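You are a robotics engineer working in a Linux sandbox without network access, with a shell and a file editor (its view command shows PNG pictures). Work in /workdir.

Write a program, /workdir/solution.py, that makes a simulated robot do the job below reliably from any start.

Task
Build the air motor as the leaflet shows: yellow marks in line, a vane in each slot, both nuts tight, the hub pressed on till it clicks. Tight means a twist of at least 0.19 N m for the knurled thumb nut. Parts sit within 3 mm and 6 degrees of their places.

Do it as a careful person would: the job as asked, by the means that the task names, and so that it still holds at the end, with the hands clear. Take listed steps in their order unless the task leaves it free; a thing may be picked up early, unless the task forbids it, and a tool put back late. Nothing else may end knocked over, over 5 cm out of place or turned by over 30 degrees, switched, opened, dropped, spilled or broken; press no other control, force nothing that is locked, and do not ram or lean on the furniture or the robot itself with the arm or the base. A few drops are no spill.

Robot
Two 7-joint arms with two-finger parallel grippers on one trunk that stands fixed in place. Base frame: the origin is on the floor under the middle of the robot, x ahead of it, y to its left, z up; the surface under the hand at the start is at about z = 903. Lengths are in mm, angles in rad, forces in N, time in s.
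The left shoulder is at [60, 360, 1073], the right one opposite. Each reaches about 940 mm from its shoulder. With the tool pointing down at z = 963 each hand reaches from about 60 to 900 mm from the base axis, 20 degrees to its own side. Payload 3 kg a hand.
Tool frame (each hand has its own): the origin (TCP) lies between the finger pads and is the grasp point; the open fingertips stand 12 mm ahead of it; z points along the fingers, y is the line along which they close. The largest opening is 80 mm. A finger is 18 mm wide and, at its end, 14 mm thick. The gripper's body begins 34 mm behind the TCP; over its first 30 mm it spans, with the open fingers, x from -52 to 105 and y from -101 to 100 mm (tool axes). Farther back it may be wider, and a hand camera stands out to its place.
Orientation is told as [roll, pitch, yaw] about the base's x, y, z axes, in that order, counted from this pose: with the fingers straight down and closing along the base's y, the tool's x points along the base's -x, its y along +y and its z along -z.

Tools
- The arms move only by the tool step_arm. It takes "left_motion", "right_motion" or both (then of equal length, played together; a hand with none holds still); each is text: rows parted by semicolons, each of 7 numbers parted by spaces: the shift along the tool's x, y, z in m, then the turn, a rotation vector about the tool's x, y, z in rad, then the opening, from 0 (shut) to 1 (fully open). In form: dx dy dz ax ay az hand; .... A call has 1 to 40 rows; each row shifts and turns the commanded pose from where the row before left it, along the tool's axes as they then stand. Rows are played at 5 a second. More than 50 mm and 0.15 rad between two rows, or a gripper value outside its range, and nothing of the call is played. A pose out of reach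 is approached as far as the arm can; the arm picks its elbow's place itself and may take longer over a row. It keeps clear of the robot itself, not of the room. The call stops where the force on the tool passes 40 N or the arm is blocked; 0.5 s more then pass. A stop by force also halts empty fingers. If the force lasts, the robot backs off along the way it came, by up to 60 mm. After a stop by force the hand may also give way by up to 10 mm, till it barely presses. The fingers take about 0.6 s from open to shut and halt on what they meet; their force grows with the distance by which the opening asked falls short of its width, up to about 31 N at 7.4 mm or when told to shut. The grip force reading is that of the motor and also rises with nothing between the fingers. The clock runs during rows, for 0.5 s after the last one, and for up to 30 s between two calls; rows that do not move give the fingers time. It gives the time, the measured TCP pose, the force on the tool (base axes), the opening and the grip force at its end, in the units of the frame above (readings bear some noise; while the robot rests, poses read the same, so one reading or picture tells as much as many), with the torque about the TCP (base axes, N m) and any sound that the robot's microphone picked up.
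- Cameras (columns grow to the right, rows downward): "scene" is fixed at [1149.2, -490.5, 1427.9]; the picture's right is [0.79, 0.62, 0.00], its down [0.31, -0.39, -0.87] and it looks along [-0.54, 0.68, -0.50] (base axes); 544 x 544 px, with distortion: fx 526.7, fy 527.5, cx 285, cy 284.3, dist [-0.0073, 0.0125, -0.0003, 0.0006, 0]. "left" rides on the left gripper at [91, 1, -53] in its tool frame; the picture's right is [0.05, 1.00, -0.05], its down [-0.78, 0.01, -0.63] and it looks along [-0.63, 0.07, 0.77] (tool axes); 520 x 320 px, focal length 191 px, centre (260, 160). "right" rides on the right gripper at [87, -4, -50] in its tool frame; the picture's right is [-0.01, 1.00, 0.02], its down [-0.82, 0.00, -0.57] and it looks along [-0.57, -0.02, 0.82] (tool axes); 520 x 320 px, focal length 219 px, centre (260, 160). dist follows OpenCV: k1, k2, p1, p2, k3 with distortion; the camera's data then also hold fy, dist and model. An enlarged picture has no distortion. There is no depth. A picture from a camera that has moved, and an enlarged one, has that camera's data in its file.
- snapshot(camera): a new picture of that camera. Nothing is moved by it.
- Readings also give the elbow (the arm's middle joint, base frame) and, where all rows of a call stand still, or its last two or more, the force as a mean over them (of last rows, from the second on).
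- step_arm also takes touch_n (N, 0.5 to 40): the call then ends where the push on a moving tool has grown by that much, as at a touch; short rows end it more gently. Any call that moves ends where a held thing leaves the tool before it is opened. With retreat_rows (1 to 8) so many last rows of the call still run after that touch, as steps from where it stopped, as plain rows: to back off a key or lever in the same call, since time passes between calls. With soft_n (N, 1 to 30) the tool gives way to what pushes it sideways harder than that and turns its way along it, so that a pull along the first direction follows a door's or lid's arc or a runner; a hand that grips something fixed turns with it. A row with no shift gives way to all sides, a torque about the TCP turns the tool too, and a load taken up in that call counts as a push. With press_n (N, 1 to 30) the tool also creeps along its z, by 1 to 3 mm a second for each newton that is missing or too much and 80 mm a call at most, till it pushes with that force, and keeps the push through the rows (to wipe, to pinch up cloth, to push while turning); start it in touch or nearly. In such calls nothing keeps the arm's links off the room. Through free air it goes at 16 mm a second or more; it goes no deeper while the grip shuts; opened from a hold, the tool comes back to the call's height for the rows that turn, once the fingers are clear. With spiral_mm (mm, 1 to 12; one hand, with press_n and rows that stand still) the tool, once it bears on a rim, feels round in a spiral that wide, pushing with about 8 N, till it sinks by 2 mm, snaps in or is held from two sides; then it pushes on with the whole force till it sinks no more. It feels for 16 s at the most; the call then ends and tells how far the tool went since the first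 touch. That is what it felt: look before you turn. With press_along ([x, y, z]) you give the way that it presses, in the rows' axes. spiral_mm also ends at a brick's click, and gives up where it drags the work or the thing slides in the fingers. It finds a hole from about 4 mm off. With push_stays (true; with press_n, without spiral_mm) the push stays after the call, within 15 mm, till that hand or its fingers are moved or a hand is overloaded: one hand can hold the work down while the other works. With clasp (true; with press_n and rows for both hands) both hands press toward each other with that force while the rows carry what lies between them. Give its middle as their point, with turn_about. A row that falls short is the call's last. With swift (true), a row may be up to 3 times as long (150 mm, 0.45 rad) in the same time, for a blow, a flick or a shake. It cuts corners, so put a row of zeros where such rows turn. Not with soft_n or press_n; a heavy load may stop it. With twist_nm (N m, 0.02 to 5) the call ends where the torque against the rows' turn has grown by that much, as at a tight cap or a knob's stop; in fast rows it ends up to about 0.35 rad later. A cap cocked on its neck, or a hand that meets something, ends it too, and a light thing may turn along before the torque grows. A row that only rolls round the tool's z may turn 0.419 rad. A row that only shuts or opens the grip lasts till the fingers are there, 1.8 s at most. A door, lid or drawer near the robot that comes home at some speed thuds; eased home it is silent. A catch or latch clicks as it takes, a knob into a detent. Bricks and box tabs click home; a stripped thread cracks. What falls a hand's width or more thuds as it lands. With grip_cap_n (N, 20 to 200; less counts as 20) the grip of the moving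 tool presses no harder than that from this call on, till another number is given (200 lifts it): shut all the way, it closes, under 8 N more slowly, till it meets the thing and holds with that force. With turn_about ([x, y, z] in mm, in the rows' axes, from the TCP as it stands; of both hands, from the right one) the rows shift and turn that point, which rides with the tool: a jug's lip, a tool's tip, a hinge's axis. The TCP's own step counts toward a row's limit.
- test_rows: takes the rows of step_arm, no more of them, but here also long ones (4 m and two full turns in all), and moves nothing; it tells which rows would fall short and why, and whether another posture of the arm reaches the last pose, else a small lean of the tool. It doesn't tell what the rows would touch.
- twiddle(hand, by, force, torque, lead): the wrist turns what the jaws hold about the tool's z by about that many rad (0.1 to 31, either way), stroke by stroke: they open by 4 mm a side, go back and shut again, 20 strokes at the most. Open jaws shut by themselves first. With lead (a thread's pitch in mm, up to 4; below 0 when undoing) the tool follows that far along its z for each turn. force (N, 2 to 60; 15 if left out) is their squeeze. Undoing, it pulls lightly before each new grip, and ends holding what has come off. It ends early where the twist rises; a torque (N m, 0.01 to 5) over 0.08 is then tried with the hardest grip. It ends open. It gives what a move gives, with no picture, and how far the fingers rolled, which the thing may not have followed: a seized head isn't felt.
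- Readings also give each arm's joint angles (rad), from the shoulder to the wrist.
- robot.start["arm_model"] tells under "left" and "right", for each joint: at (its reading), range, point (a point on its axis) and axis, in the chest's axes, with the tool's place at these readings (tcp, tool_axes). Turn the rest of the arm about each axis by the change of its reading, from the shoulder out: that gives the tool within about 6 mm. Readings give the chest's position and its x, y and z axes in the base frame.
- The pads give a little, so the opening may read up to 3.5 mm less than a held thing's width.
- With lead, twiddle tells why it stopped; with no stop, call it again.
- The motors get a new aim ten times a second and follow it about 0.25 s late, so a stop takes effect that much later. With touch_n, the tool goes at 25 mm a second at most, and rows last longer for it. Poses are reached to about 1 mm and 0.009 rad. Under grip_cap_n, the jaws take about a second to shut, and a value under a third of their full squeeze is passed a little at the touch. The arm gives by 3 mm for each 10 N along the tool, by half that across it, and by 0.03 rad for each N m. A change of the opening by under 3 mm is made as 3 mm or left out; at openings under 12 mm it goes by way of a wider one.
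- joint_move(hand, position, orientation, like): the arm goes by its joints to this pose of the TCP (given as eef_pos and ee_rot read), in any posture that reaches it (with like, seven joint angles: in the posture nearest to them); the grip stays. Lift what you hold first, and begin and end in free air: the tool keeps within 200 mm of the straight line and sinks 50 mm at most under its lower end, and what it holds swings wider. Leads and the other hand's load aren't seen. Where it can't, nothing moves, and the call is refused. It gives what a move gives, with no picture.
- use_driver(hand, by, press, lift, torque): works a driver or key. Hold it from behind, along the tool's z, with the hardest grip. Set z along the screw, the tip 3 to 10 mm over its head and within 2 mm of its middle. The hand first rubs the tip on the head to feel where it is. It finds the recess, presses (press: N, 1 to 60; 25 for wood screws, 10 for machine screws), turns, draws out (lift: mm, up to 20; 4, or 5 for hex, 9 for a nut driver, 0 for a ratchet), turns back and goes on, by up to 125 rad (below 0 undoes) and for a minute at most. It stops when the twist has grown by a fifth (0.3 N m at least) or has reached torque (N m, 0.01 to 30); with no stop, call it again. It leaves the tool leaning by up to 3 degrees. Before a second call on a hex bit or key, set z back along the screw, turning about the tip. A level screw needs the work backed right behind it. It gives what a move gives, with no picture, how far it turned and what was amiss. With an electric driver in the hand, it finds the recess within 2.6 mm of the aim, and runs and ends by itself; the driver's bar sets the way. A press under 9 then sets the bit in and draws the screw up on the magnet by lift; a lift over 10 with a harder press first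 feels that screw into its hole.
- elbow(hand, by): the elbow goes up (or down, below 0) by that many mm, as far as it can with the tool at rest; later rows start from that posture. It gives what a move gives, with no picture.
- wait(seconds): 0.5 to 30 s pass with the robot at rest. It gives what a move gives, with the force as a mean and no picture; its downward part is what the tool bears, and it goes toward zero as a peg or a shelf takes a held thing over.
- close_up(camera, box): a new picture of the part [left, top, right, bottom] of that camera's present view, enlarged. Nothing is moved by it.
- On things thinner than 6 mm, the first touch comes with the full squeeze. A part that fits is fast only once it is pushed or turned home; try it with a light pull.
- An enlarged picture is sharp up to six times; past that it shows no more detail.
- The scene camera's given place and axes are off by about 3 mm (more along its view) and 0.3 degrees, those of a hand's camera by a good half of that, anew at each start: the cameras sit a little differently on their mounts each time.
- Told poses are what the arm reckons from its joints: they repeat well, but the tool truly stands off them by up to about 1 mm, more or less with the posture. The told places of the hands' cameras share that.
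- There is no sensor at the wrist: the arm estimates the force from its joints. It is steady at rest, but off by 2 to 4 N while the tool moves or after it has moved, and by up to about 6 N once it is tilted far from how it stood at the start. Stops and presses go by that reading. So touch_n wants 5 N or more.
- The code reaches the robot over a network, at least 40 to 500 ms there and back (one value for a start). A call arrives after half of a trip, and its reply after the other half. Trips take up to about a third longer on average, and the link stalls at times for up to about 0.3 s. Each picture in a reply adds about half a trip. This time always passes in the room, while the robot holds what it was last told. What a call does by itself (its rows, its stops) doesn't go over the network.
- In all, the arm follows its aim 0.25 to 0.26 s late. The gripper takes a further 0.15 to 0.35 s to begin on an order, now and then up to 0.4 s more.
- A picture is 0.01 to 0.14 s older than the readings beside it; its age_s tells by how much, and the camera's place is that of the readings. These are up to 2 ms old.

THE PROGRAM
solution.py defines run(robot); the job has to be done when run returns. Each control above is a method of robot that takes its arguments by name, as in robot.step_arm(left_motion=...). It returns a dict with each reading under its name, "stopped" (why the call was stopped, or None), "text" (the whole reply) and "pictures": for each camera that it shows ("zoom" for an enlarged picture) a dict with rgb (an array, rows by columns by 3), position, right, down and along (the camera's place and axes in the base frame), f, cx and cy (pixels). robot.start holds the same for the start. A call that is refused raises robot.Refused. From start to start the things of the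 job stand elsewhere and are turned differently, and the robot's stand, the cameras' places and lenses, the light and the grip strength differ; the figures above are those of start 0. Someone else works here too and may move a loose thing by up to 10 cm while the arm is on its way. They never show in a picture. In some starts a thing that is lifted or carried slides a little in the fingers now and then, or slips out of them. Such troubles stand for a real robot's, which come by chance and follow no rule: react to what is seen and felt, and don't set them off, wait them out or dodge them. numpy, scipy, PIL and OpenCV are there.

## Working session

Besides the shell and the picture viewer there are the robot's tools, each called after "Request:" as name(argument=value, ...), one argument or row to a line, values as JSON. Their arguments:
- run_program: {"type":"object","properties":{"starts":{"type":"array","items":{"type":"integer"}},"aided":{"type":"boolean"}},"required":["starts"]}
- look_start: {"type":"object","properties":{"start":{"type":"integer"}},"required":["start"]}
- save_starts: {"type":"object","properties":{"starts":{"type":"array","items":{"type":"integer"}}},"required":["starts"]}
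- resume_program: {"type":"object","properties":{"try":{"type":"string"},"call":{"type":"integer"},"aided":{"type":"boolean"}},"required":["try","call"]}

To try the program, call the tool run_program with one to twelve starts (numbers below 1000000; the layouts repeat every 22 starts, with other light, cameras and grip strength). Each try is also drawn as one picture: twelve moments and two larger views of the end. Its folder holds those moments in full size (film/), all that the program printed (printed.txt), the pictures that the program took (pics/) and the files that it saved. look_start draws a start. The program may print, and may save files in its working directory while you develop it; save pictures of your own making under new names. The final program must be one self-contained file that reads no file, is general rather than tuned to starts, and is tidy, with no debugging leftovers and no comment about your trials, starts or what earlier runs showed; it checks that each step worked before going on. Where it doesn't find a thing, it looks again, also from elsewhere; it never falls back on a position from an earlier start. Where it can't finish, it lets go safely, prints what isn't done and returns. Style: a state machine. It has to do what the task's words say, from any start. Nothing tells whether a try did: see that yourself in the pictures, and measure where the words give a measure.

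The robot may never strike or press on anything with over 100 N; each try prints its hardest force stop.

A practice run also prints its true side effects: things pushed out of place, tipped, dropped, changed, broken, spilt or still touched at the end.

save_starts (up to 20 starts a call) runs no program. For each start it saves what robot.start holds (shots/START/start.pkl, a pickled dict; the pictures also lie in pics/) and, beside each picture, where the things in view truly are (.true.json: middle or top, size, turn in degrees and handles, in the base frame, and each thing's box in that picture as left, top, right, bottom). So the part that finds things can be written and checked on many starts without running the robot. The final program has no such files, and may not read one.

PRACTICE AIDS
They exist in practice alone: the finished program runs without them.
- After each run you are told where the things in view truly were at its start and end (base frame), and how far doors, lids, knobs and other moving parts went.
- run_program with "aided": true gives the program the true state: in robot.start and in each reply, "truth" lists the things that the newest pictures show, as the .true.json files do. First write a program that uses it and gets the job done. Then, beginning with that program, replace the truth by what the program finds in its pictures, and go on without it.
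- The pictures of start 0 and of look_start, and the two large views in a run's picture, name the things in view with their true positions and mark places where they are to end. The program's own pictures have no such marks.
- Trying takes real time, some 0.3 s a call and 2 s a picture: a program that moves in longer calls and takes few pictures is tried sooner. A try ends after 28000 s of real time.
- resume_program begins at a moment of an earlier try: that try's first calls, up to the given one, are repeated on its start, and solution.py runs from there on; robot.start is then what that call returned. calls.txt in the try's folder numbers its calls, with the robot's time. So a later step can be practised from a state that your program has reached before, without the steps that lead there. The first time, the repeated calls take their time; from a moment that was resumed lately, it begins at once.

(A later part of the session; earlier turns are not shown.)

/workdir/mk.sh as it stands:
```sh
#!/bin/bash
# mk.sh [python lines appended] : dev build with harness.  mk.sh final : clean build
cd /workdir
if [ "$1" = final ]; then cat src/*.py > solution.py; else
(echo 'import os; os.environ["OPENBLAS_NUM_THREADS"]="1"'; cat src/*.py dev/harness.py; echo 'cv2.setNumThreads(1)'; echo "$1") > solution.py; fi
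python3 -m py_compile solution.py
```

```bash
cd /workdir && ls runs | tail -12; for r in runs/020_*; do echo $r; grep '^==' $r/log.txt | tail -1; cat $r/printed.txt | tail -3; ls -l --time-style=full-iso $r/ck | sort -k7 | awk '{print $7,$9}' | sed -n '2p;$p'; done; cat dev/plantest.py dev/why.py; free -m; nproc
```

```text
019_start1112
019_start1116
019_start1117
019_start1118
019_start1121
020_start2201
020_start2206
020_start2209
020_start2210
021_start2206
022_start2206
023_start2206
runs/020_start2201
== withdraw (vane 1) call 323 cpu 132
todo 9 calls 328 cpu 132 MB 261
06:39:26.225208114 0_rise.pkl
07:04:20.878716420 323_withdraw.pkl
runs/020_start2206
== inspect (hub) call 428 cpu 1288
06:39:34.498623723 0_rise.pkl
06:55:09.162741197 268_inspect.pkl
runs/020_start2209
== withdraw (vane 3) call 539 cpu 321
todo 7 calls 541 cpu 321 MB 302
06:39:30.899978247 0_rise.pkl
07:06:16.522711227 539_withdraw.pkl
runs/020_start2210
== withdraw (lower bearing) call 111 cpu 89
todo 12 calls 112 cpu 89 MB 267
06:39:34.810988654 0_rise.pkl
06:45:19.550767676 111_withdraw.pkl
from common import *
G=load('*'); globals().update(G); cv2.setNumThreads(1)
rng=np.random.default_rng(int(os.environ.get('SEED',0)))
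class R: pass
def world(n):
    T=truth_of(n); r=R(); r.start=pickle.load(open(f'/workdir/shots/{n}/start.pkl','rb'))
    job=Assembly(r); f=f'/workdir/tmp/stock{n}.pkl'; leads=[]; dz=0
    if os.path.exists(f):
        S=pickle.load(open(f,'rb')); b=Bench(S['pose'],S['size']); c=S['clutter']; low=c[:,2]<b.board_top+4
        b.tall,b.smudges=c[~low],c[low]; leads=[Thing(k,b.shapes[k],p) for k,p,m in S['leads']]; dz=b.board_top-T['base'][2]
    else:
        b=Bench(shift(*T['base'])@turn(z=T['yaw']),T['s']); b.smudges=carry(b.at(-55,-105,3),lattice((155,10,0),4))
    job.bench=b
    for t in T['things']:
        c=np.array(t['centre'])+[0,0,dz]
        m=[l for l in leads if l.kind==t['kind'] and length(l.middle-c)<6 and abs(np.degrees(tilt_of(l.pose))-t['tilt'])<15]
        S=b.shapes[t['kind']]; yaw=np.radians(t['yaw']) if t['tilt']<20 else rng.uniform(0,6.28)
        A=m[0].pose if m and t['tilt']>3 else turn(z=yaw)@turn(y=np.radians(t['tilt']))
        b.leads.append(Thing(t['kind'],S,placed(A,c-A[:3,:3]@S.middle)))
    if leads: b.tall=tall_bodies(b,pickle.load(open(f,'rb'))['cloud'])
    return job
if __name__=='__main__':
  for n in (map(int,sys.argv[1:]) if sys.argv[1:] else range(22)):
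    job=world(n); b=job.bench; out=[];t0=time.time()
    while job.todo:
        st=job.step; o=[]
        for k in range(5):
            th=job.thing=min(b.likeliest(st.kind),key=lambda l:l.refusals)
            try:
                if job.plan() is State.TURN_ROTOR:
                    e=min(job.seats(),key=lambda e:e[1])
                    job.spin_rotor(wrapped(yaw_of(b.base.pose[:3,1])-yaw_of(e[0][:3,0]))); continue
            except Setback: o.append('NONE'); 
            if not job.way:
                if th.refusals>1 or len(b.likeliest(st.kind))<2: break
                continue
            p=job.way; o.append(f"{p.arm.name[0]}{p.cost:.1f}/{180-np.degrees(tilt_of(p.pick.pose)):.0f}")
            held=shift(*rng.normal(0,[.6,.2,.6]))@turn(*rng.normal(0,.012,3))@p.held
            re,_=plan_delivery(b,p.arm,th,held,p.grip.release,p.goals)
            if np.isinf(re.cost): o.append('BAD'); break
            if p.goals.on_motor: break
            th.pose=p.goals.poses[re.index]; th.pose=settled(b,th)
        if len(o)>1 or 'NONE' in o or p.cost>1.5: out.append(st.kind[:3]+':'+'>'.join(o))
        th.pose=min(job.seats(),key=lambda s:s[1])[0]; b.leads.remove(th)
        if st.kind=='rotor': th.pose=th.pose@turn(z=.1)
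        b.built.append(th)
        job.todo.pop(0)
    print(n,' '.join(out),f'{time.time()-t0:.0f}s',flush=True)
from plantest import *
def upto(n,kind,which=None):
    job=world(n); b=job.bench
    while job.step.kind!=kind:
        th=b.likeliest(job.step.kind)[0]; th.pose=min(job.seats(),key=lambda s:s[1])[0]; b.leads.remove(th); b.built.append(th); job.todo.pop(0)
    job.thing=max(b.likeliest(kind),key=lambda t:tilt_of(t.pose)); return job
def why(job):
    b,thing=job.bench,job.thing
    print(' ',thing.kind,thing.middle,'axis',thing.pose[:3,2],'x',thing.pose[:3,0],'dist',[round(length((thing.middle-a.chain.shoulder)[:2])) for a in job.arms])
    grips=grips_of(thing.kind,thing.shape,b.size); holds=np.array([g.pose for g in grips])[:,None]
    slacks=np.array([s for s,_ in ROLLS]); depths=np.array([shift(z=g.depth) for g in grips])[:,None]
    picks=((likenesses(thing.kind,thing.pose)@holds)[:,:,None]@(depths@slacks@np.linalg.inv(depths))[:,None]).reshape(len(grips),-1,4,4)
    here=Site(b,thing.middle,thing); N=np.zeros(5,int); best=[]
    for g,P in zip(grips,picks):
        P=P[np.tile(np.abs(slacks[:,2,1])<=g.steepest_roll,len(P)//len(slacks))]
        P=P[np.isfinite(slant_cost(P))]
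        if not len(P): continue
        c=here.crowding(P,g.opening); r=np.zeros(len(P),bool); r2=r.copy()
        for a in job.arms:
            if length((thing.middle-a.chain.shoulder)[:2])<1000: r|=a.chain.postures(P)[1]&a.chain.postures(raised(P,35))[1]
        N+=[len(P),np.isfinite(c).sum(),r.sum(),(r&np.isfinite(c)).sum(),sum(np.isfinite(here.best_reach(a,P,c,35).cost) for a in job.arms)]
    print('  slant/free/reach/both/grips',N)
    for a in job.arms:
        d=unit((thing.middle-a.chain.shoulder)*[1,1,0]); L=np.arange(0,80,5)
        P=np.array([turned(shift(*thing.middle+35*UP)@turn(z=yaw_of(d))@DOWN,np.cross(d,UP)*np.radians(l)) for l in L])
        print('  ',a.name,'dir',d[:2],'leans',L[a.chain.postures(P)[1]])
if __name__=='__main__':
    for a in sys.argv[1:]:
        n,k=a.split(':'); print(a); why(upto(int(n),k))
               total        used        free      shared  buff/cache   available
Mem:            3983         347        3509          13         351        3636
Swap:              0           0           0
2
```

```bash
cd /workdir && ./mk.sh "MAXWALL=4500"
```

```text
(no output)
```

Request:
run_program(
  starts=[2200,2201,2202,2207,2209,2210,2211,2214],
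  aided=true,
)

```text
start 2200: the program ran to its end; ended at 1713 s after 900 calls; force stops 0; side effects: wv nut0 is still touched; picture: runs/024_start2200/film.png
truly, at the start (base frame, mm): ball bearing middle [606.0, 150.0, 924.0], turned -91.0 degrees; ball bearing middle [607.0, 215.0, 924.0], turned -91.0 degrees; slotted rotor middle [853.0, 79.0, 922.0], turned 138.0 degrees; red motor cylinder middle [705.0, 268.0, 933.0], turned 13.0 degrees; rotor vane middle [597.0, 108.0, 932.0], turned 106.0 degrees; rotor vane middle [597.0, 68.0, 932.0], turned 82.0 degrees; rotor vane middle [618.0, 29.0, 932.0], turned 104.0 degrees; rotor vane middle [612.0, -17.0, 932.0], turned 84.0 degrees; motor end plate middle [737.0, -138.0, 926.0], turned -37.0 degrees; knurled thumb nut middle [572.0, 77.0, 922.0], turned 76.0 degrees; knurled thumb nut middle [553.0, -21.0, 911.0], turned -24.0 degrees; orange drive hub middle [747.0, 180.0, 924.0], turned 39.0 degrees; motor leaflet middle [672.0, 584.0, 1036.0], turned -96.0 degrees; air motor base middle [706.0, 28.0, 960.0], turned -91.0 degrees; motor kit board middle [678.0, 28.0, 914.0], turned -91.0 degrees; pipe plug middle [827.0, 305.0, 909.0], turned -115.0 degrees
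truly, at the end (base frame, mm): ball bearing middle [706.0, 28.0, 940.0], turned -160.0 degrees; ball bearing middle [706.0, 28.0, 989.0], turned -101.0 degrees; slotted rotor middle [706.0, 28.0, 974.0], turned -90.0 degrees; red motor cylinder middle [706.0, 28.0, 963.0], turned -90.0 degrees; rotor vane middle [721.0, 28.0, 962.0], turned 180.0 degrees; rotor vane middle [693.0, 28.0, 962.0], turned 1.0 degrees; rotor vane middle [706.0, 41.0, 962.0], turned -89.0 degrees; rotor vane middle [706.0, 13.0, 962.0], turned 92.0 degrees; motor end plate middle [706.0, 28.0, 987.0], turned 90.0 degrees; knurled thumb nut middle [706.0, 65.0, 1005.0], turned 64.0 degrees; knurled thumb nut middle [553.0, -21.0, 911.0], turned -24.0 degrees; orange drive hub middle [749.0, 181.0, 924.0], turned 11.0 degrees; air motor base middle [706.0, 28.0, 960.0], turned -91.0 degrees; motor kit board middle [678.0, 28.0, 914.0], turned -91.0 degrees; short air tube middle [903.0, 39.0, 909.0], turned 83.0 degrees; long air tube middle [943.0, 3.0, 909.0], turned 88.0 degrees
truly, parts that move: vice jaw slides from 0 (shut) to 80 (open) mm: 0 at the start, 0 to 0 on the way, 0 at the end; vice screw bar turns from 0 (shut) to 200 (open) degrees: 0 at the start, 0 to 0 on the way, 0 at the end

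              ~~~~~~~~~~~~~~~~~~~^^^^^^^^^^^^^^^^^^^^^^^^^^^^^^^^^^^^^^^^^^^^^^^^^^^^^^
  File "solution.py", line 1918, in call
    if s.n>MAXCALLS or time.time()-T0>MAXWALL: raise RuntimeError('guard')
                                               ^^^^^^^^^^^^^^^^^^^^^^^^^^^
RuntimeError: guard

todo 3 calls 901 cpu 180 MB 258

start 2201: the program ran to its end; ended at 1623 s after 900 calls; force stops 0; side effects: wv nut1 is still touched; picture: runs/024_start2201/film.png
truly, at the start (base frame, mm): ball bearing middle [630.0, -93.0, 915.0], turned -101.0 degrees; ball bearing middle [643.0, -28.0, 915.0], turned -101.0 degrees; slotted rotor middle [804.0, -77.0, 942.0], turned 20.0 degrees; red motor cylinder middle [793.0, -8.0, 924.0], turned 24.0 degrees; rotor vane middle [594.0, -153.0, 923.0], turned 79.0 degrees; rotor vane middle [595.0, -181.0, 923.0], turned 72.0 degrees; rotor vane middle [602.0, -236.0, 923.0], turned 79.0 degrees; rotor vane middle [571.0, -293.0, 923.0], turned 92.0 degrees; motor end plate middle [697.0, -422.0, 918.0], turned -101.0 degrees; knurled thumb nut middle [588.0, -444.0, 912.0], turned -173.0 degrees; knurled thumb nut middle [544.0, -408.0, 912.0], turned -28.0 degrees; orange drive hub middle [743.0, -119.0, 915.0], turned -143.0 degrees; vice screw bar middle [391.0, -621.0, 939.0], turned to 0.0 degrees (shut 0.0, open 200.0); vice jaw middle [465.0, -635.0, 962.0], slid to 0.0 (shut 0.0, open 80.0); motor leaflet middle [777.0, 297.0, 1026.0], turned -101.0 degrees; motor kit board middle [681.0, -229.0, 904.0], turned -101.0 degrees
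truly, at the end (base frame, mm): ball bearing middle [711.0, -236.0, 982.0], turned -127.0 degrees; slotted rotor middle [710.0, -236.0, 966.0], turned -104.0 degrees; red motor cylinder middle [710.0, -236.0, 954.0], turned -102.0 degrees; rotor vane middle [698.0, -233.0, 954.0], turned 164.0 degrees; motor end plate middle [710.0, -236.0, 979.0], turned -102.0 degrees; knurled thumb nut middle [588.0, -444.0, 912.0], turned -173.0 degrees; knurled thumb nut middle [702.0, -273.0, 998.0], turned -67.0 degrees; orange drive hub middle [746.0, -121.0, 915.0], turned -55.0 degrees; air motor base middle [710.0, -236.0, 952.0], turned -102.0 degrees; motor kit board middle [682.0, -229.0, 904.0], turned -101.0 degrees; short air tube middle [904.0, -258.0, 899.0], turned 73.0 degrees; marker pen middle [852.0, -449.0, 903.0], turned -51.0 degrees; long air tube middle [937.0, -301.0, 899.0], turned 78.0 degrees; open-ended two-port block middle [926.0, -185.0, 906.0], turned -97.0 degrees; pipe plug middle [882.0, 51.0, 899.0], turned -43.0 degrees; tape measure middle [1053.0, -451.0, 929.0], turned -118.0 degrees
truly, parts that move: vice screw bar turns from 0 (shut) to 200 (open) degrees: 0 at the start, 0 to 0 on the way, 0 at the end; vice jaw slides from 0 (shut) to 80 (open) mm: 0 at the start, 0 to 0 on the way, 0 at the end

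              ~~~~~~~~~~~~~~~~~~~^^^^^^^^^^^^^^^^^^^^^^^^^^^^^^^^^^^^^^^^^^^^^^^^^^^^^^
  File "solution.py", line 1918, in call
    if s.n>MAXCALLS or time.time()-T0>MAXWALL: raise RuntimeError('guard')
                                               ^^^^^^^^^^^^^^^^^^^^^^^^^^^
RuntimeError: guard

todo 3 calls 901 cpu 158 MB 256

start 2202: the program ran to its end; ended at 1838 s after 900 calls; force stops 1, the hardest at 40 N; side effects: wv nut0 is still touched; picture: runs/024_start2202/film.png
truly, at the start (base frame, mm): ball bearing middle [610.0, 107.0, 927.0], turned -90.0 degrees; ball bearing middle [610.0, 172.0, 927.0], turned -90.0 degrees; slotted rotor middle [866.0, -65.0, 924.0], turned 88.0 degrees; red motor cylinder middle [797.0, 180.0, 936.0], turned 12.0 degrees; rotor vane middle [596.0, 42.0, 935.0], turned 103.0 degrees; rotor vane middle [601.0, 0.0, 935.0], turned 100.0 degrees; rotor vane middle [624.0, -18.0, 935.0], turned 90.0 degrees; rotor vane middle [601.0, -85.0, 935.0], turned 85.0 degrees; motor end plate middle [738.0, -199.0, 930.0], turned -90.0 degrees; knurled thumb nut middle [590.0, -157.0, 924.0], turned -6.0 degrees; knurled thumb nut middle [673.0, -293.0, 913.0], turned -118.0 degrees; orange drive hub middle [590.0, -264.0, 927.0], turned -6.0 degrees; motor leaflet middle [675.0, 490.0, 1038.0], turned -88.0 degrees; vice jaw middle [552.0, -456.0, 974.0], slid to 0.0 (shut 0.0, open 80.0); air motor base middle [714.0, -15.0, 963.0], turned -90.0 degrees; vice screw bar middle [477.0, -456.0, 951.0], turned to 0.0 degrees (shut 0.0, open 200.0)
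truly, at the end (base frame, mm): ball bearing middle [715.0, -15.0, 993.0], turned -122.0 degrees; slotted rotor middle [715.0, -15.0, 977.0], turned 180.0 degrees; red motor cylinder middle [715.0, -15.0, 966.0], turned -90.0 degrees; rotor vane middle [730.0, -16.0, 965.0], turned 2.0 degrees; motor end plate middle [715.0, -15.0, 991.0], turned -90.0 degrees; knurled thumb nut middle [715.0, -52.0, 1010.0], turned -4.0 degrees; knurled thumb nut middle [673.0, -293.0, 913.0], turned -118.0 degrees; orange drive hub middle [590.0, -262.0, 927.0], turned 80.0 degrees; air motor base middle [715.0, -15.0, 963.0], turned -90.0 degrees; motor kit board middle [687.0, -15.0, 916.0], turned -90.0 degrees; short air tube middle [911.0, -1.0, 911.0], turned 84.0 degrees; long air tube middle [951.0, -36.0, 911.0], turned 89.0 degrees; marker pen middle [998.0, -124.0, 914.0], turned -15.0 degrees; open-ended two-port block middle [979.0, 106.0, 918.0], turned -60.0 degrees; pipe plug middle [878.0, 212.0, 911.0], turned -100.0 degrees; pipe plug middle [935.0, 218.0, 911.0], turned -53.0 degrees
truly, parts that move: vice jaw slides from 0 (shut) to 80 (open) mm: 0 at the start, 0 to 0 on the way, 0 at the end; vice screw bar turns from 0 (shut) to 200 (open) degrees: 0 at the start, 0 to 0 on the way, 0 at the end

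              ~~~~~~~~~~~~~~~~~~~^^^^^^^^^^^^^^^^^^^^^^^^^^^^^^^^^^^^^^^^^^^^^^^^^^^^^^
  File "solution.py", line 1918, in call
    if s.n>MAXCALLS or time.time()-T0>MAXWALL: raise RuntimeError('guard')
                                               ^^^^^^^^^^^^^^^^^^^^^^^^^^^
RuntimeError: guard

todo 3 calls 901 cpu 217 MB 268

start 2207: the program ran to its end; ended at 1739 s after 900 calls; force stops 0; side effects: the hand isn't clear of wv vane3; wv nut1 was turned back after it was tightened; picture: runs/024_start2207/film.png
truly, at the start (base frame, mm): ball bearing middle [657.0, -56.0, 916.0], turned -93.0 degrees; ball bearing middle [661.0, 11.0, 916.0], turned -93.0 degrees; slotted rotor middle [767.0, -48.0, 943.0], turned 76.0 degrees; red motor cylinder middle [813.0, 64.0, 924.0], turned -5.0 degrees; rotor vane middle [645.0, -103.0, 924.0], turned 71.0 degrees; rotor vane middle [631.0, -146.0, 924.0], turned 68.0 degrees; rotor vane middle [636.0, -193.0, 924.0], turned 73.0 degrees; rotor vane middle [625.0, -263.0, 924.0], turned 89.0 degrees; motor end plate middle [783.0, -362.0, 919.0], turned -108.0 degrees; knurled thumb nut middle [841.0, -435.0, 902.0], turned 15.0 degrees; knurled thumb nut middle [855.0, -216.0, 905.0], turned 89.0 degrees; orange drive hub middle [619.0, -430.0, 916.0], turned 108.0 degrees; vice jaw middle [566.0, -615.0, 963.0], slid to 0.0 (shut 0.0, open 80.0); vice screw bar middle [491.0, -611.0, 940.0], turned to 0.0 degrees (shut 0.0, open 200.0); motor kit board middle [726.0, -184.0, 905.0], turned -93.0 degrees; air motor base middle [755.0, -185.0, 952.0], turned -93.0 degrees
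truly, at the end (base frame, mm): ball bearing middle [752.0, -183.0, 932.0], turned -85.0 degrees; ball bearing middle [752.0, -183.0, 982.0], turned -147.0 degrees; slotted rotor middle [752.0, -183.0, 966.0], turned 180.0 degrees; red motor cylinder middle [752.0, -183.0, 955.0], turned -91.0 degrees; rotor vane middle [767.0, -183.0, 954.0], turned 0.0 degrees; rotor vane middle [752.0, -170.0, 954.0], turned 92.0 degrees; rotor vane middle [752.0, -198.0, 954.0], turned -88.0 degrees; rotor vane middle [739.0, -183.0, 954.0], turned -179.0 degrees; motor end plate middle [752.0, -183.0, 980.0], turned -91.0 degrees; knurled thumb nut middle [841.0, -435.0, 902.0], turned 15.0 degrees; knurled thumb nut middle [752.0, -145.0, 1000.0], turned -17.0 degrees; orange drive hub middle [621.0, -429.0, 916.0], turned 21.0 degrees; air motor base middle [752.0, -183.0, 952.0], turned -91.0 degrees; motor kit board middle [726.0, -184.0, 905.0], turned -93.0 degrees; short air tube middle [951.0, -182.0, 900.0], turned 81.0 degrees; pipe plug middle [913.0, 25.0, 899.0], turned -92.0 degrees
truly, parts that move: vice jaw slides from 0 (shut) to 80 (open) mm: 0 at the start, 0 to 0 on the way, 0 at the end; vice screw bar turns from 0 (shut) to 200 (open) degrees: 0 at the start, 0 to 0 on the way, 0 at the end

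              ~~~~~~~~~~~~~~~~~~~^^^^^^^^^^^^^^^^^^^^^^^^^^^^^^^^^^^^^^^^^^^^^^^^^^^^^^
  File "solution.py", line 1918, in call
    if s.n>MAXCALLS or time.time()-T0>MAXWALL: raise RuntimeError('guard')
                                               ^^^^^^^^^^^^^^^^^^^^^^^^^^^
RuntimeError: guard

todo 3 calls 901 cpu 161 MB 264

start 2209: the program ran to its end; ended at 1686 s after 900 calls; force stops 0; side effects: wv nut1 is still touched; picture: runs/024_start2209/film.png
truly, at the start (base frame, mm): ball bearing middle [592.0, 258.0, 918.0], turned -75.0 degrees; ball bearing middle [575.0, 325.0, 918.0], turned -75.0 degrees; slotted rotor middle [563.0, 372.0, 946.0], turned 171.0 degrees; red motor cylinder middle [664.0, 392.0, 927.0], turned -126.0 degrees; rotor vane middle [592.0, 190.0, 926.0], turned 88.0 degrees; rotor vane middle [629.0, 164.0, 926.0], turned 115.0 degrees; rotor vane middle [640.0, 122.0, 926.0], turned 122.0 degrees; rotor vane middle [628.0, 84.0, 926.0], turned 104.0 degrees; motor end plate middle [792.0, 1.0, 920.0], turned 68.0 degrees; knurled thumb nut middle [843.0, 58.0, 915.0], turned 14.0 degrees; knurled thumb nut middle [652.0, -121.0, 915.0], turned -74.0 degrees; orange drive hub middle [772.0, 287.0, 918.0], turned -37.0 degrees; motor leaflet middle [561.0, 658.0, 1028.0], turned -78.0 degrees; vice screw bar middle [610.0, -326.0, 941.0], turned to 0.0 degrees (shut 0.0, open 200.0); vice jaw middle [682.0, -308.0, 964.0], slid to 0.0 (shut 0.0, open 80.0); motor kit board middle [702.0, 152.0, 906.0], turned -75.0 degrees
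truly, at the end (base frame, mm): ball bearing middle [733.0, 159.0, 988.0], turned -52.0 degrees; ball bearing middle [733.0, 159.0, 935.0], turned -62.0 degrees; slotted rotor middle [733.0, 159.0, 971.0], turned -75.0 degrees; red motor cylinder middle [733.0, 159.0, 959.0], turned -76.0 degrees; rotor vane middle [737.0, 144.0, 958.0], turned 107.0 degrees; rotor vane middle [749.0, 163.0, 958.0], turned -165.0 degrees; rotor vane middle [730.0, 173.0, 958.0], turned 106.0 degrees; rotor vane middle [720.0, 156.0, 958.0], turned 16.0 degrees; motor end plate middle [733.0, 159.0, 985.0], turned 104.0 degrees; knurled thumb nut middle [844.0, 58.0, 915.0], turned 14.0 degrees; knurled thumb nut middle [742.0, 121.0, 1006.0], turned -37.0 degrees; orange drive hub middle [776.0, 288.0, 918.0], turned 20.0 degrees; air motor base middle [733.0, 159.0, 956.0], turned -76.0 degrees; motor kit board middle [703.0, 152.0, 906.0], turned -75.0 degrees; short air tube middle [916.0, 223.0, 901.0], turned 99.0 degrees; long air tube middle [964.0, 198.0, 901.0], turned 104.0 degrees
truly, parts that move: vice screw bar turns from 0 (shut) to 200 (open) degrees: 0 at the start, 0 to 0 on the way, 0 at the end; vice jaw slides from 0 (shut) to 80 (open) mm: 0 at the start, 0 to 0 on the way, 0 at the end

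              ~~~~~~~~~~~~~~~~~~~^^^^^^^^^^^^^^^^^^^^^^^^^^^^^^^^^^^^^^^^^^^^^^^^^^^^^^
  File "solution.py", line 1918, in call
    if s.n>MAXCALLS or time.time()-T0>MAXWALL: raise RuntimeError('guard')
                                               ^^^^^^^^^^^^^^^^^^^^^^^^^^^
RuntimeError: guard

todo 3 calls 901 cpu 145 MB 259

start 2210: the program ran to its end; ended at 1530 s after 900 calls; force stops 1, the hardest at 41 N; side effects: the hand isn't clear of wv bearing0; picture: runs/024_start2210/film.png
truly, at the start (base frame, mm): ball bearing middle [608.0, 8.0, 914.0], turned -89.0 degrees; ball bearing middle [606.0, 75.0, 914.0], turned -168.0 degrees; slotted rotor middle [611.0, 143.0, 941.0], turned 73.0 degrees; red motor cylinder middle [733.0, 109.0, 922.0], turned -86.0 degrees; rotor vane middle [585.0, -55.0, 922.0], turned 83.0 degrees; rotor vane middle [600.0, -76.0, 922.0], turned -92.0 degrees; rotor vane middle [585.0, -146.0, 922.0], turned 81.0 degrees; rotor vane middle [599.0, -195.0, 922.0], turned 88.0 degrees; motor end plate middle [745.0, -301.0, 917.0], turned -62.0 degrees; knurled thumb nut middle [651.0, -258.0, 911.0], turned -156.0 degrees; knurled thumb nut middle [719.0, -364.0, 911.0], turned -13.0 degrees; orange drive hub middle [843.0, -265.0, 902.0], turned -118.0 degrees; motor leaflet middle [643.0, 421.0, 1024.0], turned -90.0 degrees; air motor base middle [717.0, -114.0, 951.0], turned -89.0 degrees; motor kit board middle [688.0, -115.0, 903.0], turned -89.0 degrees; vice jaw middle [563.0, -558.0, 960.0], slid to 0.0 (shut 0.0, open 80.0)
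truly, at the end (base frame, mm): ball bearing middle [719.0, -115.0, 981.0], turned -130.0 degrees; ball bearing middle [719.0, -115.0, 930.0], turned -166.0 degrees; slotted rotor middle [719.0, -115.0, 965.0], turned -88.0 degrees; red motor cylinder middle [719.0, -115.0, 953.0], turned -89.0 degrees; rotor vane middle [719.0, -100.0, 953.0], turned 91.0 degrees; rotor vane middle [734.0, -115.0, 953.0], turned -178.0 degrees; rotor vane middle [720.0, -129.0, 953.0], turned -89.0 degrees; rotor vane middle [706.0, -115.0, 953.0], turned -178.0 degrees; motor end plate middle [719.0, -115.0, 979.0], turned 91.0 degrees; knurled thumb nut middle [652.0, -258.0, 911.0], turned -156.0 degrees; knurled thumb nut middle [719.0, -154.0, 998.0], turned -14.0 degrees; orange drive hub middle [843.0, -265.0, 902.0], turned -118.0 degrees; air motor base middle [719.0, -115.0, 951.0], turned -89.0 degrees; motor kit board middle [689.0, -114.0, 903.0], turned -89.0 degrees; short air tube middle [912.0, -95.0, 897.0], turned 85.0 degrees; long air tube middle [953.0, -130.0, 897.0], turned 90.0 degrees
truly, parts that move: vice jaw slides from 0 (shut) to 80 (open) mm: 0 at the start, 0 to 0 on the way, 0 at the end; vice screw bar turns from 0 (shut) to 200 (open) degrees: 0 at the start, 0 to 0 on the way, 0 at the end

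              ~~~~~~~~~~~~~~~~~~~^^^^^^^^^^^^^^^^^^^^^^^^^^^^^^^^^^^^^^^^^^^^^^^^^^^^^^
  File "solution.py", line 1918, in call
    if s.n>MAXCALLS or time.time()-T0>MAXWALL: raise RuntimeError('guard')
                                               ^^^^^^^^^^^^^^^^^^^^^^^^^^^
RuntimeError: guard

todo 3 calls 901 cpu 142 MB 265

start 2211: the program ran to its end; ended at 1687 s after 754 calls; force stops 0; side effects: none; picture: runs/024_start2211/film.png
truly, at the start (base frame, mm): ball bearing middle [591.0, 196.0, 924.0], turned -86.0 degrees; ball bearing middle [586.0, 265.0, 924.0], turned 100.0 degrees; slotted rotor middle [559.0, 114.0, 952.0], turned 139.0 degrees; red motor cylinder middle [670.0, 303.0, 933.0], turned 10.0 degrees; rotor vane middle [577.0, 157.0, 932.0], turned 94.0 degrees; rotor vane middle [609.0, 81.0, 932.0], turned 84.0 degrees; rotor vane middle [593.0, 29.0, 932.0], turned 80.0 degrees; rotor vane middle [612.0, -19.0, 932.0], turned 105.0 degrees; motor end plate middle [747.0, -114.0, 927.0], turned -86.0 degrees; knurled thumb nut middle [553.0, -139.0, 912.0], turned 101.0 degrees; knurled thumb nut middle [688.0, -148.0, 921.0], turned -79.0 degrees; orange drive hub middle [608.0, -200.0, 924.0], turned 2.0 degrees; motor leaflet middle [629.0, 609.0, 1034.0], turned -86.0 degrees; vice jaw middle [576.0, -375.0, 970.0], slid to 0.0 (shut 0.0, open 80.0); vice screw bar middle [501.0, -380.0, 947.0], turned to 0.0 degrees (shut 0.0, open 200.0); motor kit board middle [679.0, 74.0, 912.0], turned -86.0 degrees
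truly, at the end (base frame, mm): ball bearing middle [703.0, 75.0, 993.0], turned 89.0 degrees; slotted rotor middle [703.0, 75.0, 976.0], turned -81.0 degrees; red motor cylinder middle [703.0, 75.0, 964.0], turned -86.0 degrees; motor end plate middle [703.0, 75.0, 991.0], turned -86.0 degrees; knurled thumb nut middle [607.0, -109.0, 921.0], turned -55.0 degrees; knurled thumb nut middle [706.0, 35.0, 1011.0], turned 142.0 degrees; orange drive hub middle [607.0, -196.0, 924.0], turned 91.0 degrees; vice screw bar middle [501.0, -380.0, 947.0], turned to 0.0 degrees (shut 0.0, open 200.0); vice jaw middle [576.0, -375.0, 970.0], slid to 0.0 (shut 0.0, open 80.0); motor leaflet middle [629.0, 609.0, 1034.0], turned -86.0 degrees
truly, parts that move: vice jaw slides from 0 (shut) to 80 (open) mm: 0 at the start, 0 to 0 on the way, 0 at the end; vice screw bar turns from 0 (shut) to 200 (open) degrees: 0 at the start, 0 to 0 on the way, 0 at the end
todo 3 calls 754 cpu 174 MB 253

start 2214: the program ran to its end; ended at 1765 s after 900 calls; force stops 0; side effects: the hand isn't clear of wv plate; picture: runs/024_start2214/film.png
truly, at the start (base frame, mm): ball bearing middle [560.0, 206.0, 926.0], turned -81.0 degrees; ball bearing middle [549.0, 272.0, 926.0], turned -81.0 degrees; slotted rotor middle [512.0, 319.0, 954.0], turned -19.0 degrees; red motor cylinder middle [678.0, 352.0, 935.0], turned -122.0 degrees; rotor vane middle [560.0, 143.0, 935.0], turned 95.0 degrees; rotor vane middle [585.0, 121.0, 935.0], turned 109.0 degrees; rotor vane middle [556.0, 61.0, 935.0], turned 90.0 degrees; rotor vane middle [572.0, 16.0, 935.0], turned 108.0 degrees; motor end plate middle [746.0, -66.0, 930.0], turned 85.0 degrees; knurled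 thumb nut middle [541.0, -52.0, 915.0], turned -78.0 degrees; knurled thumb nut middle [522.0, 137.0, 914.0], turned 173.0 degrees; orange drive hub middle [613.0, -134.0, 926.0], turned 38.0 degrees; motor leaflet middle [545.0, 621.0, 1037.0], turned -84.0 degrees; air motor base middle [683.0, 101.0, 963.0], turned -81.0 degrees; motor kit board middle [655.0, 96.0, 915.0], turned -81.0 degrees; vice jaw middle [592.0, -360.0, 973.0], slid to 0.0 (shut 0.0, open 80.0)
truly, at the end (base frame, mm): ball bearing middle [684.0, 101.0, 943.0], turned -73.0 degrees; ball bearing middle [685.0, 101.0, 993.0], turned -93.0 degrees; slotted rotor middle [684.0, 101.0, 977.0], turned -176.0 degrees; red motor cylinder middle [685.0, 101.0, 965.0], turned -81.0 degrees; rotor vane middle [672.0, 101.0, 965.0], turned -178.0 degrees; rotor vane middle [699.0, 102.0, 965.0], turned 4.0 degrees; rotor vane middle [683.0, 117.0, 965.0], turned -88.0 degrees; rotor vane middle [686.0, 88.0, 965.0], turned 93.0 degrees; motor end plate middle [685.0, 101.0, 991.0], turned 99.0 degrees; knurled thumb nut middle [541.0, -52.0, 915.0], turned -78.0 degrees; knurled thumb nut middle [678.0, 139.0, 1011.0], turned -98.0 degrees; orange drive hub middle [616.0, -134.0, 926.0], turned -42.0 degrees; air motor base middle [684.0, 101.0, 963.0], turned -81.0 degrees; motor kit board middle [656.0, 96.0, 915.0], turned -81.0 degrees; short air tube middle [874.0, 146.0, 910.0], turned 93.0 degrees; pipe plug middle [766.0, 359.0, 910.0], turned -67.0 degrees
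truly, parts that move: vice jaw slides from 0 (shut) to 80 (open) mm: 0 at the start, 0 to 0 on the way, 0 at the end; vice screw bar turns from 0 (shut) to 200 (open) degrees: 0 at the start, 0 to 0 on the way, 0 at the end

              ~~~~~~~~~~~~~~~~~~~^^^^^^^^^^^^^^^^^^^^^^^^^^^^^^^^^^^^^^^^^^^^^^^^^^^^^^
  File "solution.py", line 1918, in call
    if s.n>MAXCALLS or time.time()-T0>MAXWALL: raise RuntimeError('guard')
                                               ^^^^^^^^^^^^^^^^^^^^^^^^^^^
RuntimeError: guard

todo 3 calls 901 cpu 134 MB 261
```

```bash
cd /workdir; for r in runs/024_*; do echo $r; grep -E 'Setback' $r/log.txt | cut -c1-120 | sort | uniq -c; grep -m1 '== tighten' $r/log.txt; done; grep -A48 -m1 '== tighten' runs/024_start2201/log.txt | cut -c1-260
```

```text
runs/024_start2200
      1 Setback in CARRY: the left arm was stopped in row 5 (left hand): the held thing left the tool; the commanded pose is now
== tighten (nut 1) call 407 cpu 174
runs/024_start2201
== tighten (nut 1) call 388 cpu 152
runs/024_start2202
      1 Setback in CARRY: the right arm fell short
      1 Setback in CARRY: the right arm was stopped in row 12 (right hand): the held thing left the tool; the commanded pose is 
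      1 Setback in CARRY: the right arm was stopped in row 16 (right hand): the force on the tool passed its limit at 40 N (the 
      4 Setback in GRASP: the fingers missed the part
      1 Setback in GRASP: the part sits badly between the fingers
== tighten (nut 1) call 488 cpu 211
runs/024_start2207
      1 Setback in PLAN: no hand can take the part
== tighten (nut 1) call 357 cpu 154
runs/024_start2209
== tighten (nut 1) call 321 cpu 137
runs/024_start2210
== tighten (nut 1) call 317 cpu 135
runs/024_start2211
      1 Setback in CHECK: the part is not in its place
      1 Setback in GRASP: the left arm was stopped in row 6 (left hand): the held thing left the tool; the commanded pose is now
      5 Setback in GRASP: the part is not where it was
      1 Setback in GRASP: the part sits badly between the fingers
      5 Setback in INSERT: the part did not go in
== tighten (nut 1) call 379 cpu 138
runs/024_start2214
== tighten (nut 1) call 312 cpu 126
== tighten (nut 1) call 388 cpu 152
  #389 820s step r 6r  p[ 702.1 -272.2 1033.6] F[-0.9  1.1 -0.7] T[-0.06 -0.11  0.  ] w29.0 g0 q[ 0.24  1.71 -2.06] 
  fit130 sight_motor ['plate'] sup 0.88 d[ 0.09  0.25 -0.23] r[-0.    0.   -0.01] at[ 710.02 -234.76  977.69] tilt 0.0
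  #391 824s step r 15r {'touch_n': 8.0} p[ 702.2 -272.7  998.6] F[-0.9  1.6 -0.9] T[-0.15 -0.11 -0.04] w29.0 g0 q[ 0.24  1.76 -2.05] 
  left tighten -0.3
  #392 825s step r 2r  p[ 702.2 -272.7  998.8] F[-0.9  1.5 -0.8] T[-0.14 -0.14 -0.05] w29.0 g0 q[ 0.24  1.76 -2.05] 
  #393 826s step r 2r  p[ 702.2 -272.7  998.8] F[-0.9  1.6 -0.8] T[-0.13 -0.11 -0.02] w29.0 g0 q[ 0.24  1.76 -2.05] 
  #394 829s step r 7r {'twist_nm': 0.28} p[ 702.3 -272.6  998.8] F[-1.7  0.1 -0.6] T[-0.18 -0.26 -0.16] w22.0 g27 q[ 0.22  1.76 -1.89] 
  #395 830s step r 2r {'twist_nm': 0.42} p[ 702.4 -272.6  998.8] F[-1.1  1.5 -0.5] T[-0.11 -0.09 -0.01] w22.0 g27 q[ 0.24  1.76 -2.05] 
  #396 831s step r 2r  p[ 702.4 -272.6  998.8] F[-1.1  1.1 -0.4] T[-0.1  -0.06  0.02] w28.1 g0 q[ 0.24  1.76 -2.05] 
  #397 832s step r 2r  p[ 702.4 -272.6  998.8] F[-1.1  1.3 -0.5] T[-0.12 -0.04  0.01] w28.1 g0 q[ 0.24  1.76 -2.05] 
  #398 835s step r 7r {'twist_nm': 0.28} p[ 702.3 -272.6  998.8] F[-1.3 -0.1  0.1] T[-0.09 -0.15 -0.22] w22.0 g27 q[ 0.22  1.76 -1.89] 
  #399 836s step r 2r {'twist_nm': 0.42} p[ 702.4 -272.6  998.8] F[-0.8  1.9 -0.2] T[-0.24 -0.12 -0.09] w22.0 g27 q[ 0.24  1.76 -2.05] 
  #400 837s step r 2r  p[ 702.4 -272.6  998.8] F[-1.   1.9 -0.4] T[-0.24 -0.14 -0.13] w28.1 g0 q[ 0.24  1.76 -2.05] 
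  #401 838s step r 2r  p[ 702.4 -272.6  998.8] F[-0.9  1.9 -0.4] T[-0.23 -0.13 -0.11] w28.1 g0 q[ 0.24  1.76 -2.05] 
  #402 841s step r 7r {'twist_nm': 0.28} p[ 702.3 -272.6  998.8] F[-0.3  0.7 -1.5] T[ 0.02  0.03 -0.06] w22.0 g27 q[ 0.22  1.76 -1.89] 
  #403 842s step r 2r {'twist_nm': 0.42} p[ 702.4 -272.6  998.8] F[-0.6  0.8  0.6] T[-0.1  -0.05  0.  ] w22.0 g27 q[ 0.24  1.76 -2.05] 
  #404 843s step r 2r  p[ 702.4 -272.5  998.8] F[-0.8  1.   0.6] T[-0.11 -0.05 -0.01] w28.1 g0 q[ 0.24  1.76 -2.05] 
  #405 844s step r 2r  p[ 702.4 -272.5  998.8] F[-0.8  0.9  0.6] T[-0.1  -0.03 -0.02] w28.1 g0 q[ 0.24  1.76 -2.05] 
  #406 846s step r 7r {'twist_nm': 0.28} p[ 702.3 -272.6  998.8] F[-1.7  0.5 -0.6] T[-0.08 -0.16  0.02] w22.0 g27 q[ 0.22  1.76 -1.89] 
  #407 848s step r 2r {'twist_nm': 0.42} p[ 702.4 -272.6  998.8] F[-0.5  0.  -0.3] T[-0.01 -0.16 -0.12] w22.0 g27 q[ 0.24  1.76 -2.05] 
  #408 849s step r 2r  p[ 702.4 -272.5  998.7] F[-0.8  0.2 -0.5] T[ 0.   -0.17 -0.16] w28.1 g0 q[ 0.24  1.76 -2.05] 
  #409 850s step r 2r  p[ 702.4 -272.5  998.8] F[-0.9  0.3 -0.5] T[-0.01 -0.15 -0.14] w28.1 g0 q[ 0.24  1.76 -2.05] 
  #410 852s step r 7r {'twist_nm': 0.28} p[ 702.3 -272.6  998.7] F[-0.5  0.6 -1.1] T[-0.14 -0.13 -0.09] w22.0 g27 q[ 0.22  1.76 -1.89] 
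  #411 853s step r 2r {'twist_nm': 0.42} p[ 702.4 -272.5  998.8] F[-0.9  0.4 -0.6] T[-0.17 -0.05 -0.07] w22.0 g27 q[ 0.25  1.76 -2.05] 
  #412 854s step r 2r  p[ 702.4 -272.5  998.7] F[-1.2  0.7 -0.9] T[-0.16 -0.05 -0.09] w27.8 g0 q[ 0.25  1.76 -2.05] 
  #413 856s step r 2r  p[ 702.4 -272.5  998.8] F[-1.2  0.7 -0.6] T[-0.18 -0.06 -0.1 ] w27.8 g0 q[ 0.25  1.76 -2.05] 
  #414 858s step r 7r {'twist_nm': 0.28} p[ 702.3 -272.6  998.7] F[-1.   1.2 -0.3] T[-0.06 -0.24 -0.16] w22.0 g27 q[ 0.22  1.76 -1.89] 
  #415 859s step r 2r {'twist_nm': 0.42} p[ 702.4 -272.5  998.8] F[-0.6  0.6 -0.1] T[ 0.03 -0.24 -0.21] w22.0 g27 q[ 0.25  1.76 -2.05] 
  #416 860s step r 2r  p[ 702.4 -272.5  998.7] F[-0.7  0.9 -0.2] T[ 0.04 -0.25 -0.18] w27.8 g0 q[ 0.25  1.76 -2.05] 
  #417 861s step r 2r  p[ 702.4 -272.5  998.7] F[-0.7  0.8 -0.2] T[ 0.03 -0.23 -0.2 ] w27.8 g0 q[ 0.25  1.76 -2.05] 
  #418 864s step r 7r {'twist_nm': 0.28} p[ 702.3 -272.6  998.7] F[-2.7  1.3 -0.1] T[-0.11 -0.49 -0.27] w22.0 g26 q[ 0.23  1.76 -1.89] 
  #419 865s step r 2r {'twist_nm': 0.42} p[ 702.4 -272.5  998.7] F[-2.2  0.6 -0.6] T[-0.12 -0.26 -0.18] w22.0 g27 q[ 0.25  1.76 -2.05] 
  #420 867s step r 2r  p[ 702.4 -272.5  998.7] F[-2.1  1.2 -0.7] T[-0.11 -0.26 -0.19] w27.8 g0 q[ 0.25  1.76 -2.05] 
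  #421 868s step r 2r  p[ 702.4 -272.5  998.7] F[-2.2  1.1 -0.7] T[-0.12 -0.25 -0.19] w27.8 g0 q[ 0.25  1.76 -2.05] 
  #422 871s step r 7r {'twist_nm': 0.28} p[ 702.3 -272.5  998.7] F[-4.1 -0.5 -0.1] T[ 0.1  -0.18 -0.09] w22.0 g27 q[ 0.23  1.76 -1.88] 
  #423 872s step r 2r {'twist_nm': 0.42} p[ 702.4 -272.5  998.7] F[-0.2  0.2 -0.3] T[-0.19 -0.15  0.12] w22.0 g27 q[ 0.25  1.76 -2.05] 
  #424 874s step r 2r  p[ 702.4 -272.4  998.7] F[ 0.   0.9 -0.4] T[-0.17 -0.13  0.09] w27.8 g0 q[ 0.25  1.76 -2.05] 
  #425 875s step r 2r  p[ 702.4 -272.4  998.7] F[-0.1  0.9 -0.4] T[-0.18 -0.13  0.11] w27.8 g0 q[ 0.25  1.76 -2.05] 
  #426 877s step r 7r {'twist_nm': 0.28} p[ 702.4 -272.7  998.7] F[-4.4  0.   0. ] T[ 0.03 -0.02 -0.1 ] w22.0 g27 q[ 0.23  1.75 -1.89] 
  #427 878s step r 2r {'twist_nm': 0.42} p[ 702.5 -272.6  998.7] F[-5.4 -1.3 -0.6] T[ 0.12 -0.24 -0.22] w22.0 g27 q[ 0.25  1.75 -2.05] 
  #428 880s step r 2r  p[ 702.5 -272.6  998.7] F[-1.7  0.3 -1.2] T[ 0.11 -0.23 -0.2 ] w27.8 g0 q[ 0.25  1.75 -2.05] 
  #429 881s step r 2r  p[ 702.5 -272.6  998.7] F[-1.7  0.3 -1. ] T[ 0.1  -0.23 -0.21] w27.8 g0 q[ 0.25  1.75 -2.05] 
  #430 884s step r 7r {'twist_nm': 0.28} p[ 702.5 -272.7  998.8] F[-4.8 -0.2 -0.7] T[-0.12 -0.09 -0.14] w21.8 g27 q[ 0.23  1.75 -1.88] 
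  #431 886s step r 2r {'twist_nm': 0.42} p[ 702.6 -272.6  998.8] F[-4.8 -0.5 -0.8] T[-0.14 -0.22 -0.15] w21.8 g27 q[ 0.25  1.75 -2.05] 
  #432 888s step r 2r  p[ 702.6 -272.6  998.8] F[-1.   1.3 -1.3] T[-0.14 -0.22 -0.16] w27.8 g0 q[ 0.25  1.75 -2.05] 
  #433 889s step r 2r  p[ 702.6 -272.6  998.8] F[-0.9  1.3 -1.2] T[-0.16 -0.2  -0.17] w27.8 g0 q[ 0.25  1.75 -2.05] 
  #434 891s step r 7r {'twist_nm': 0.28} p[ 702.6 -272.7  998.8] F[-5.   0.   0.2] T[-0.11 -0.11 -0.2 ] w21.8 g27 q[ 0.23  1.75 -1.89] 
  #435 892s step r 2r {'twist_nm': 0.42} p[ 702.7 -272.6  998.8] F[-1.5  1.2 -0.8] T[-0.13 -0.16  0.  ] w21.8 g27 q[ 0.25  1.75 -2.05] 
```

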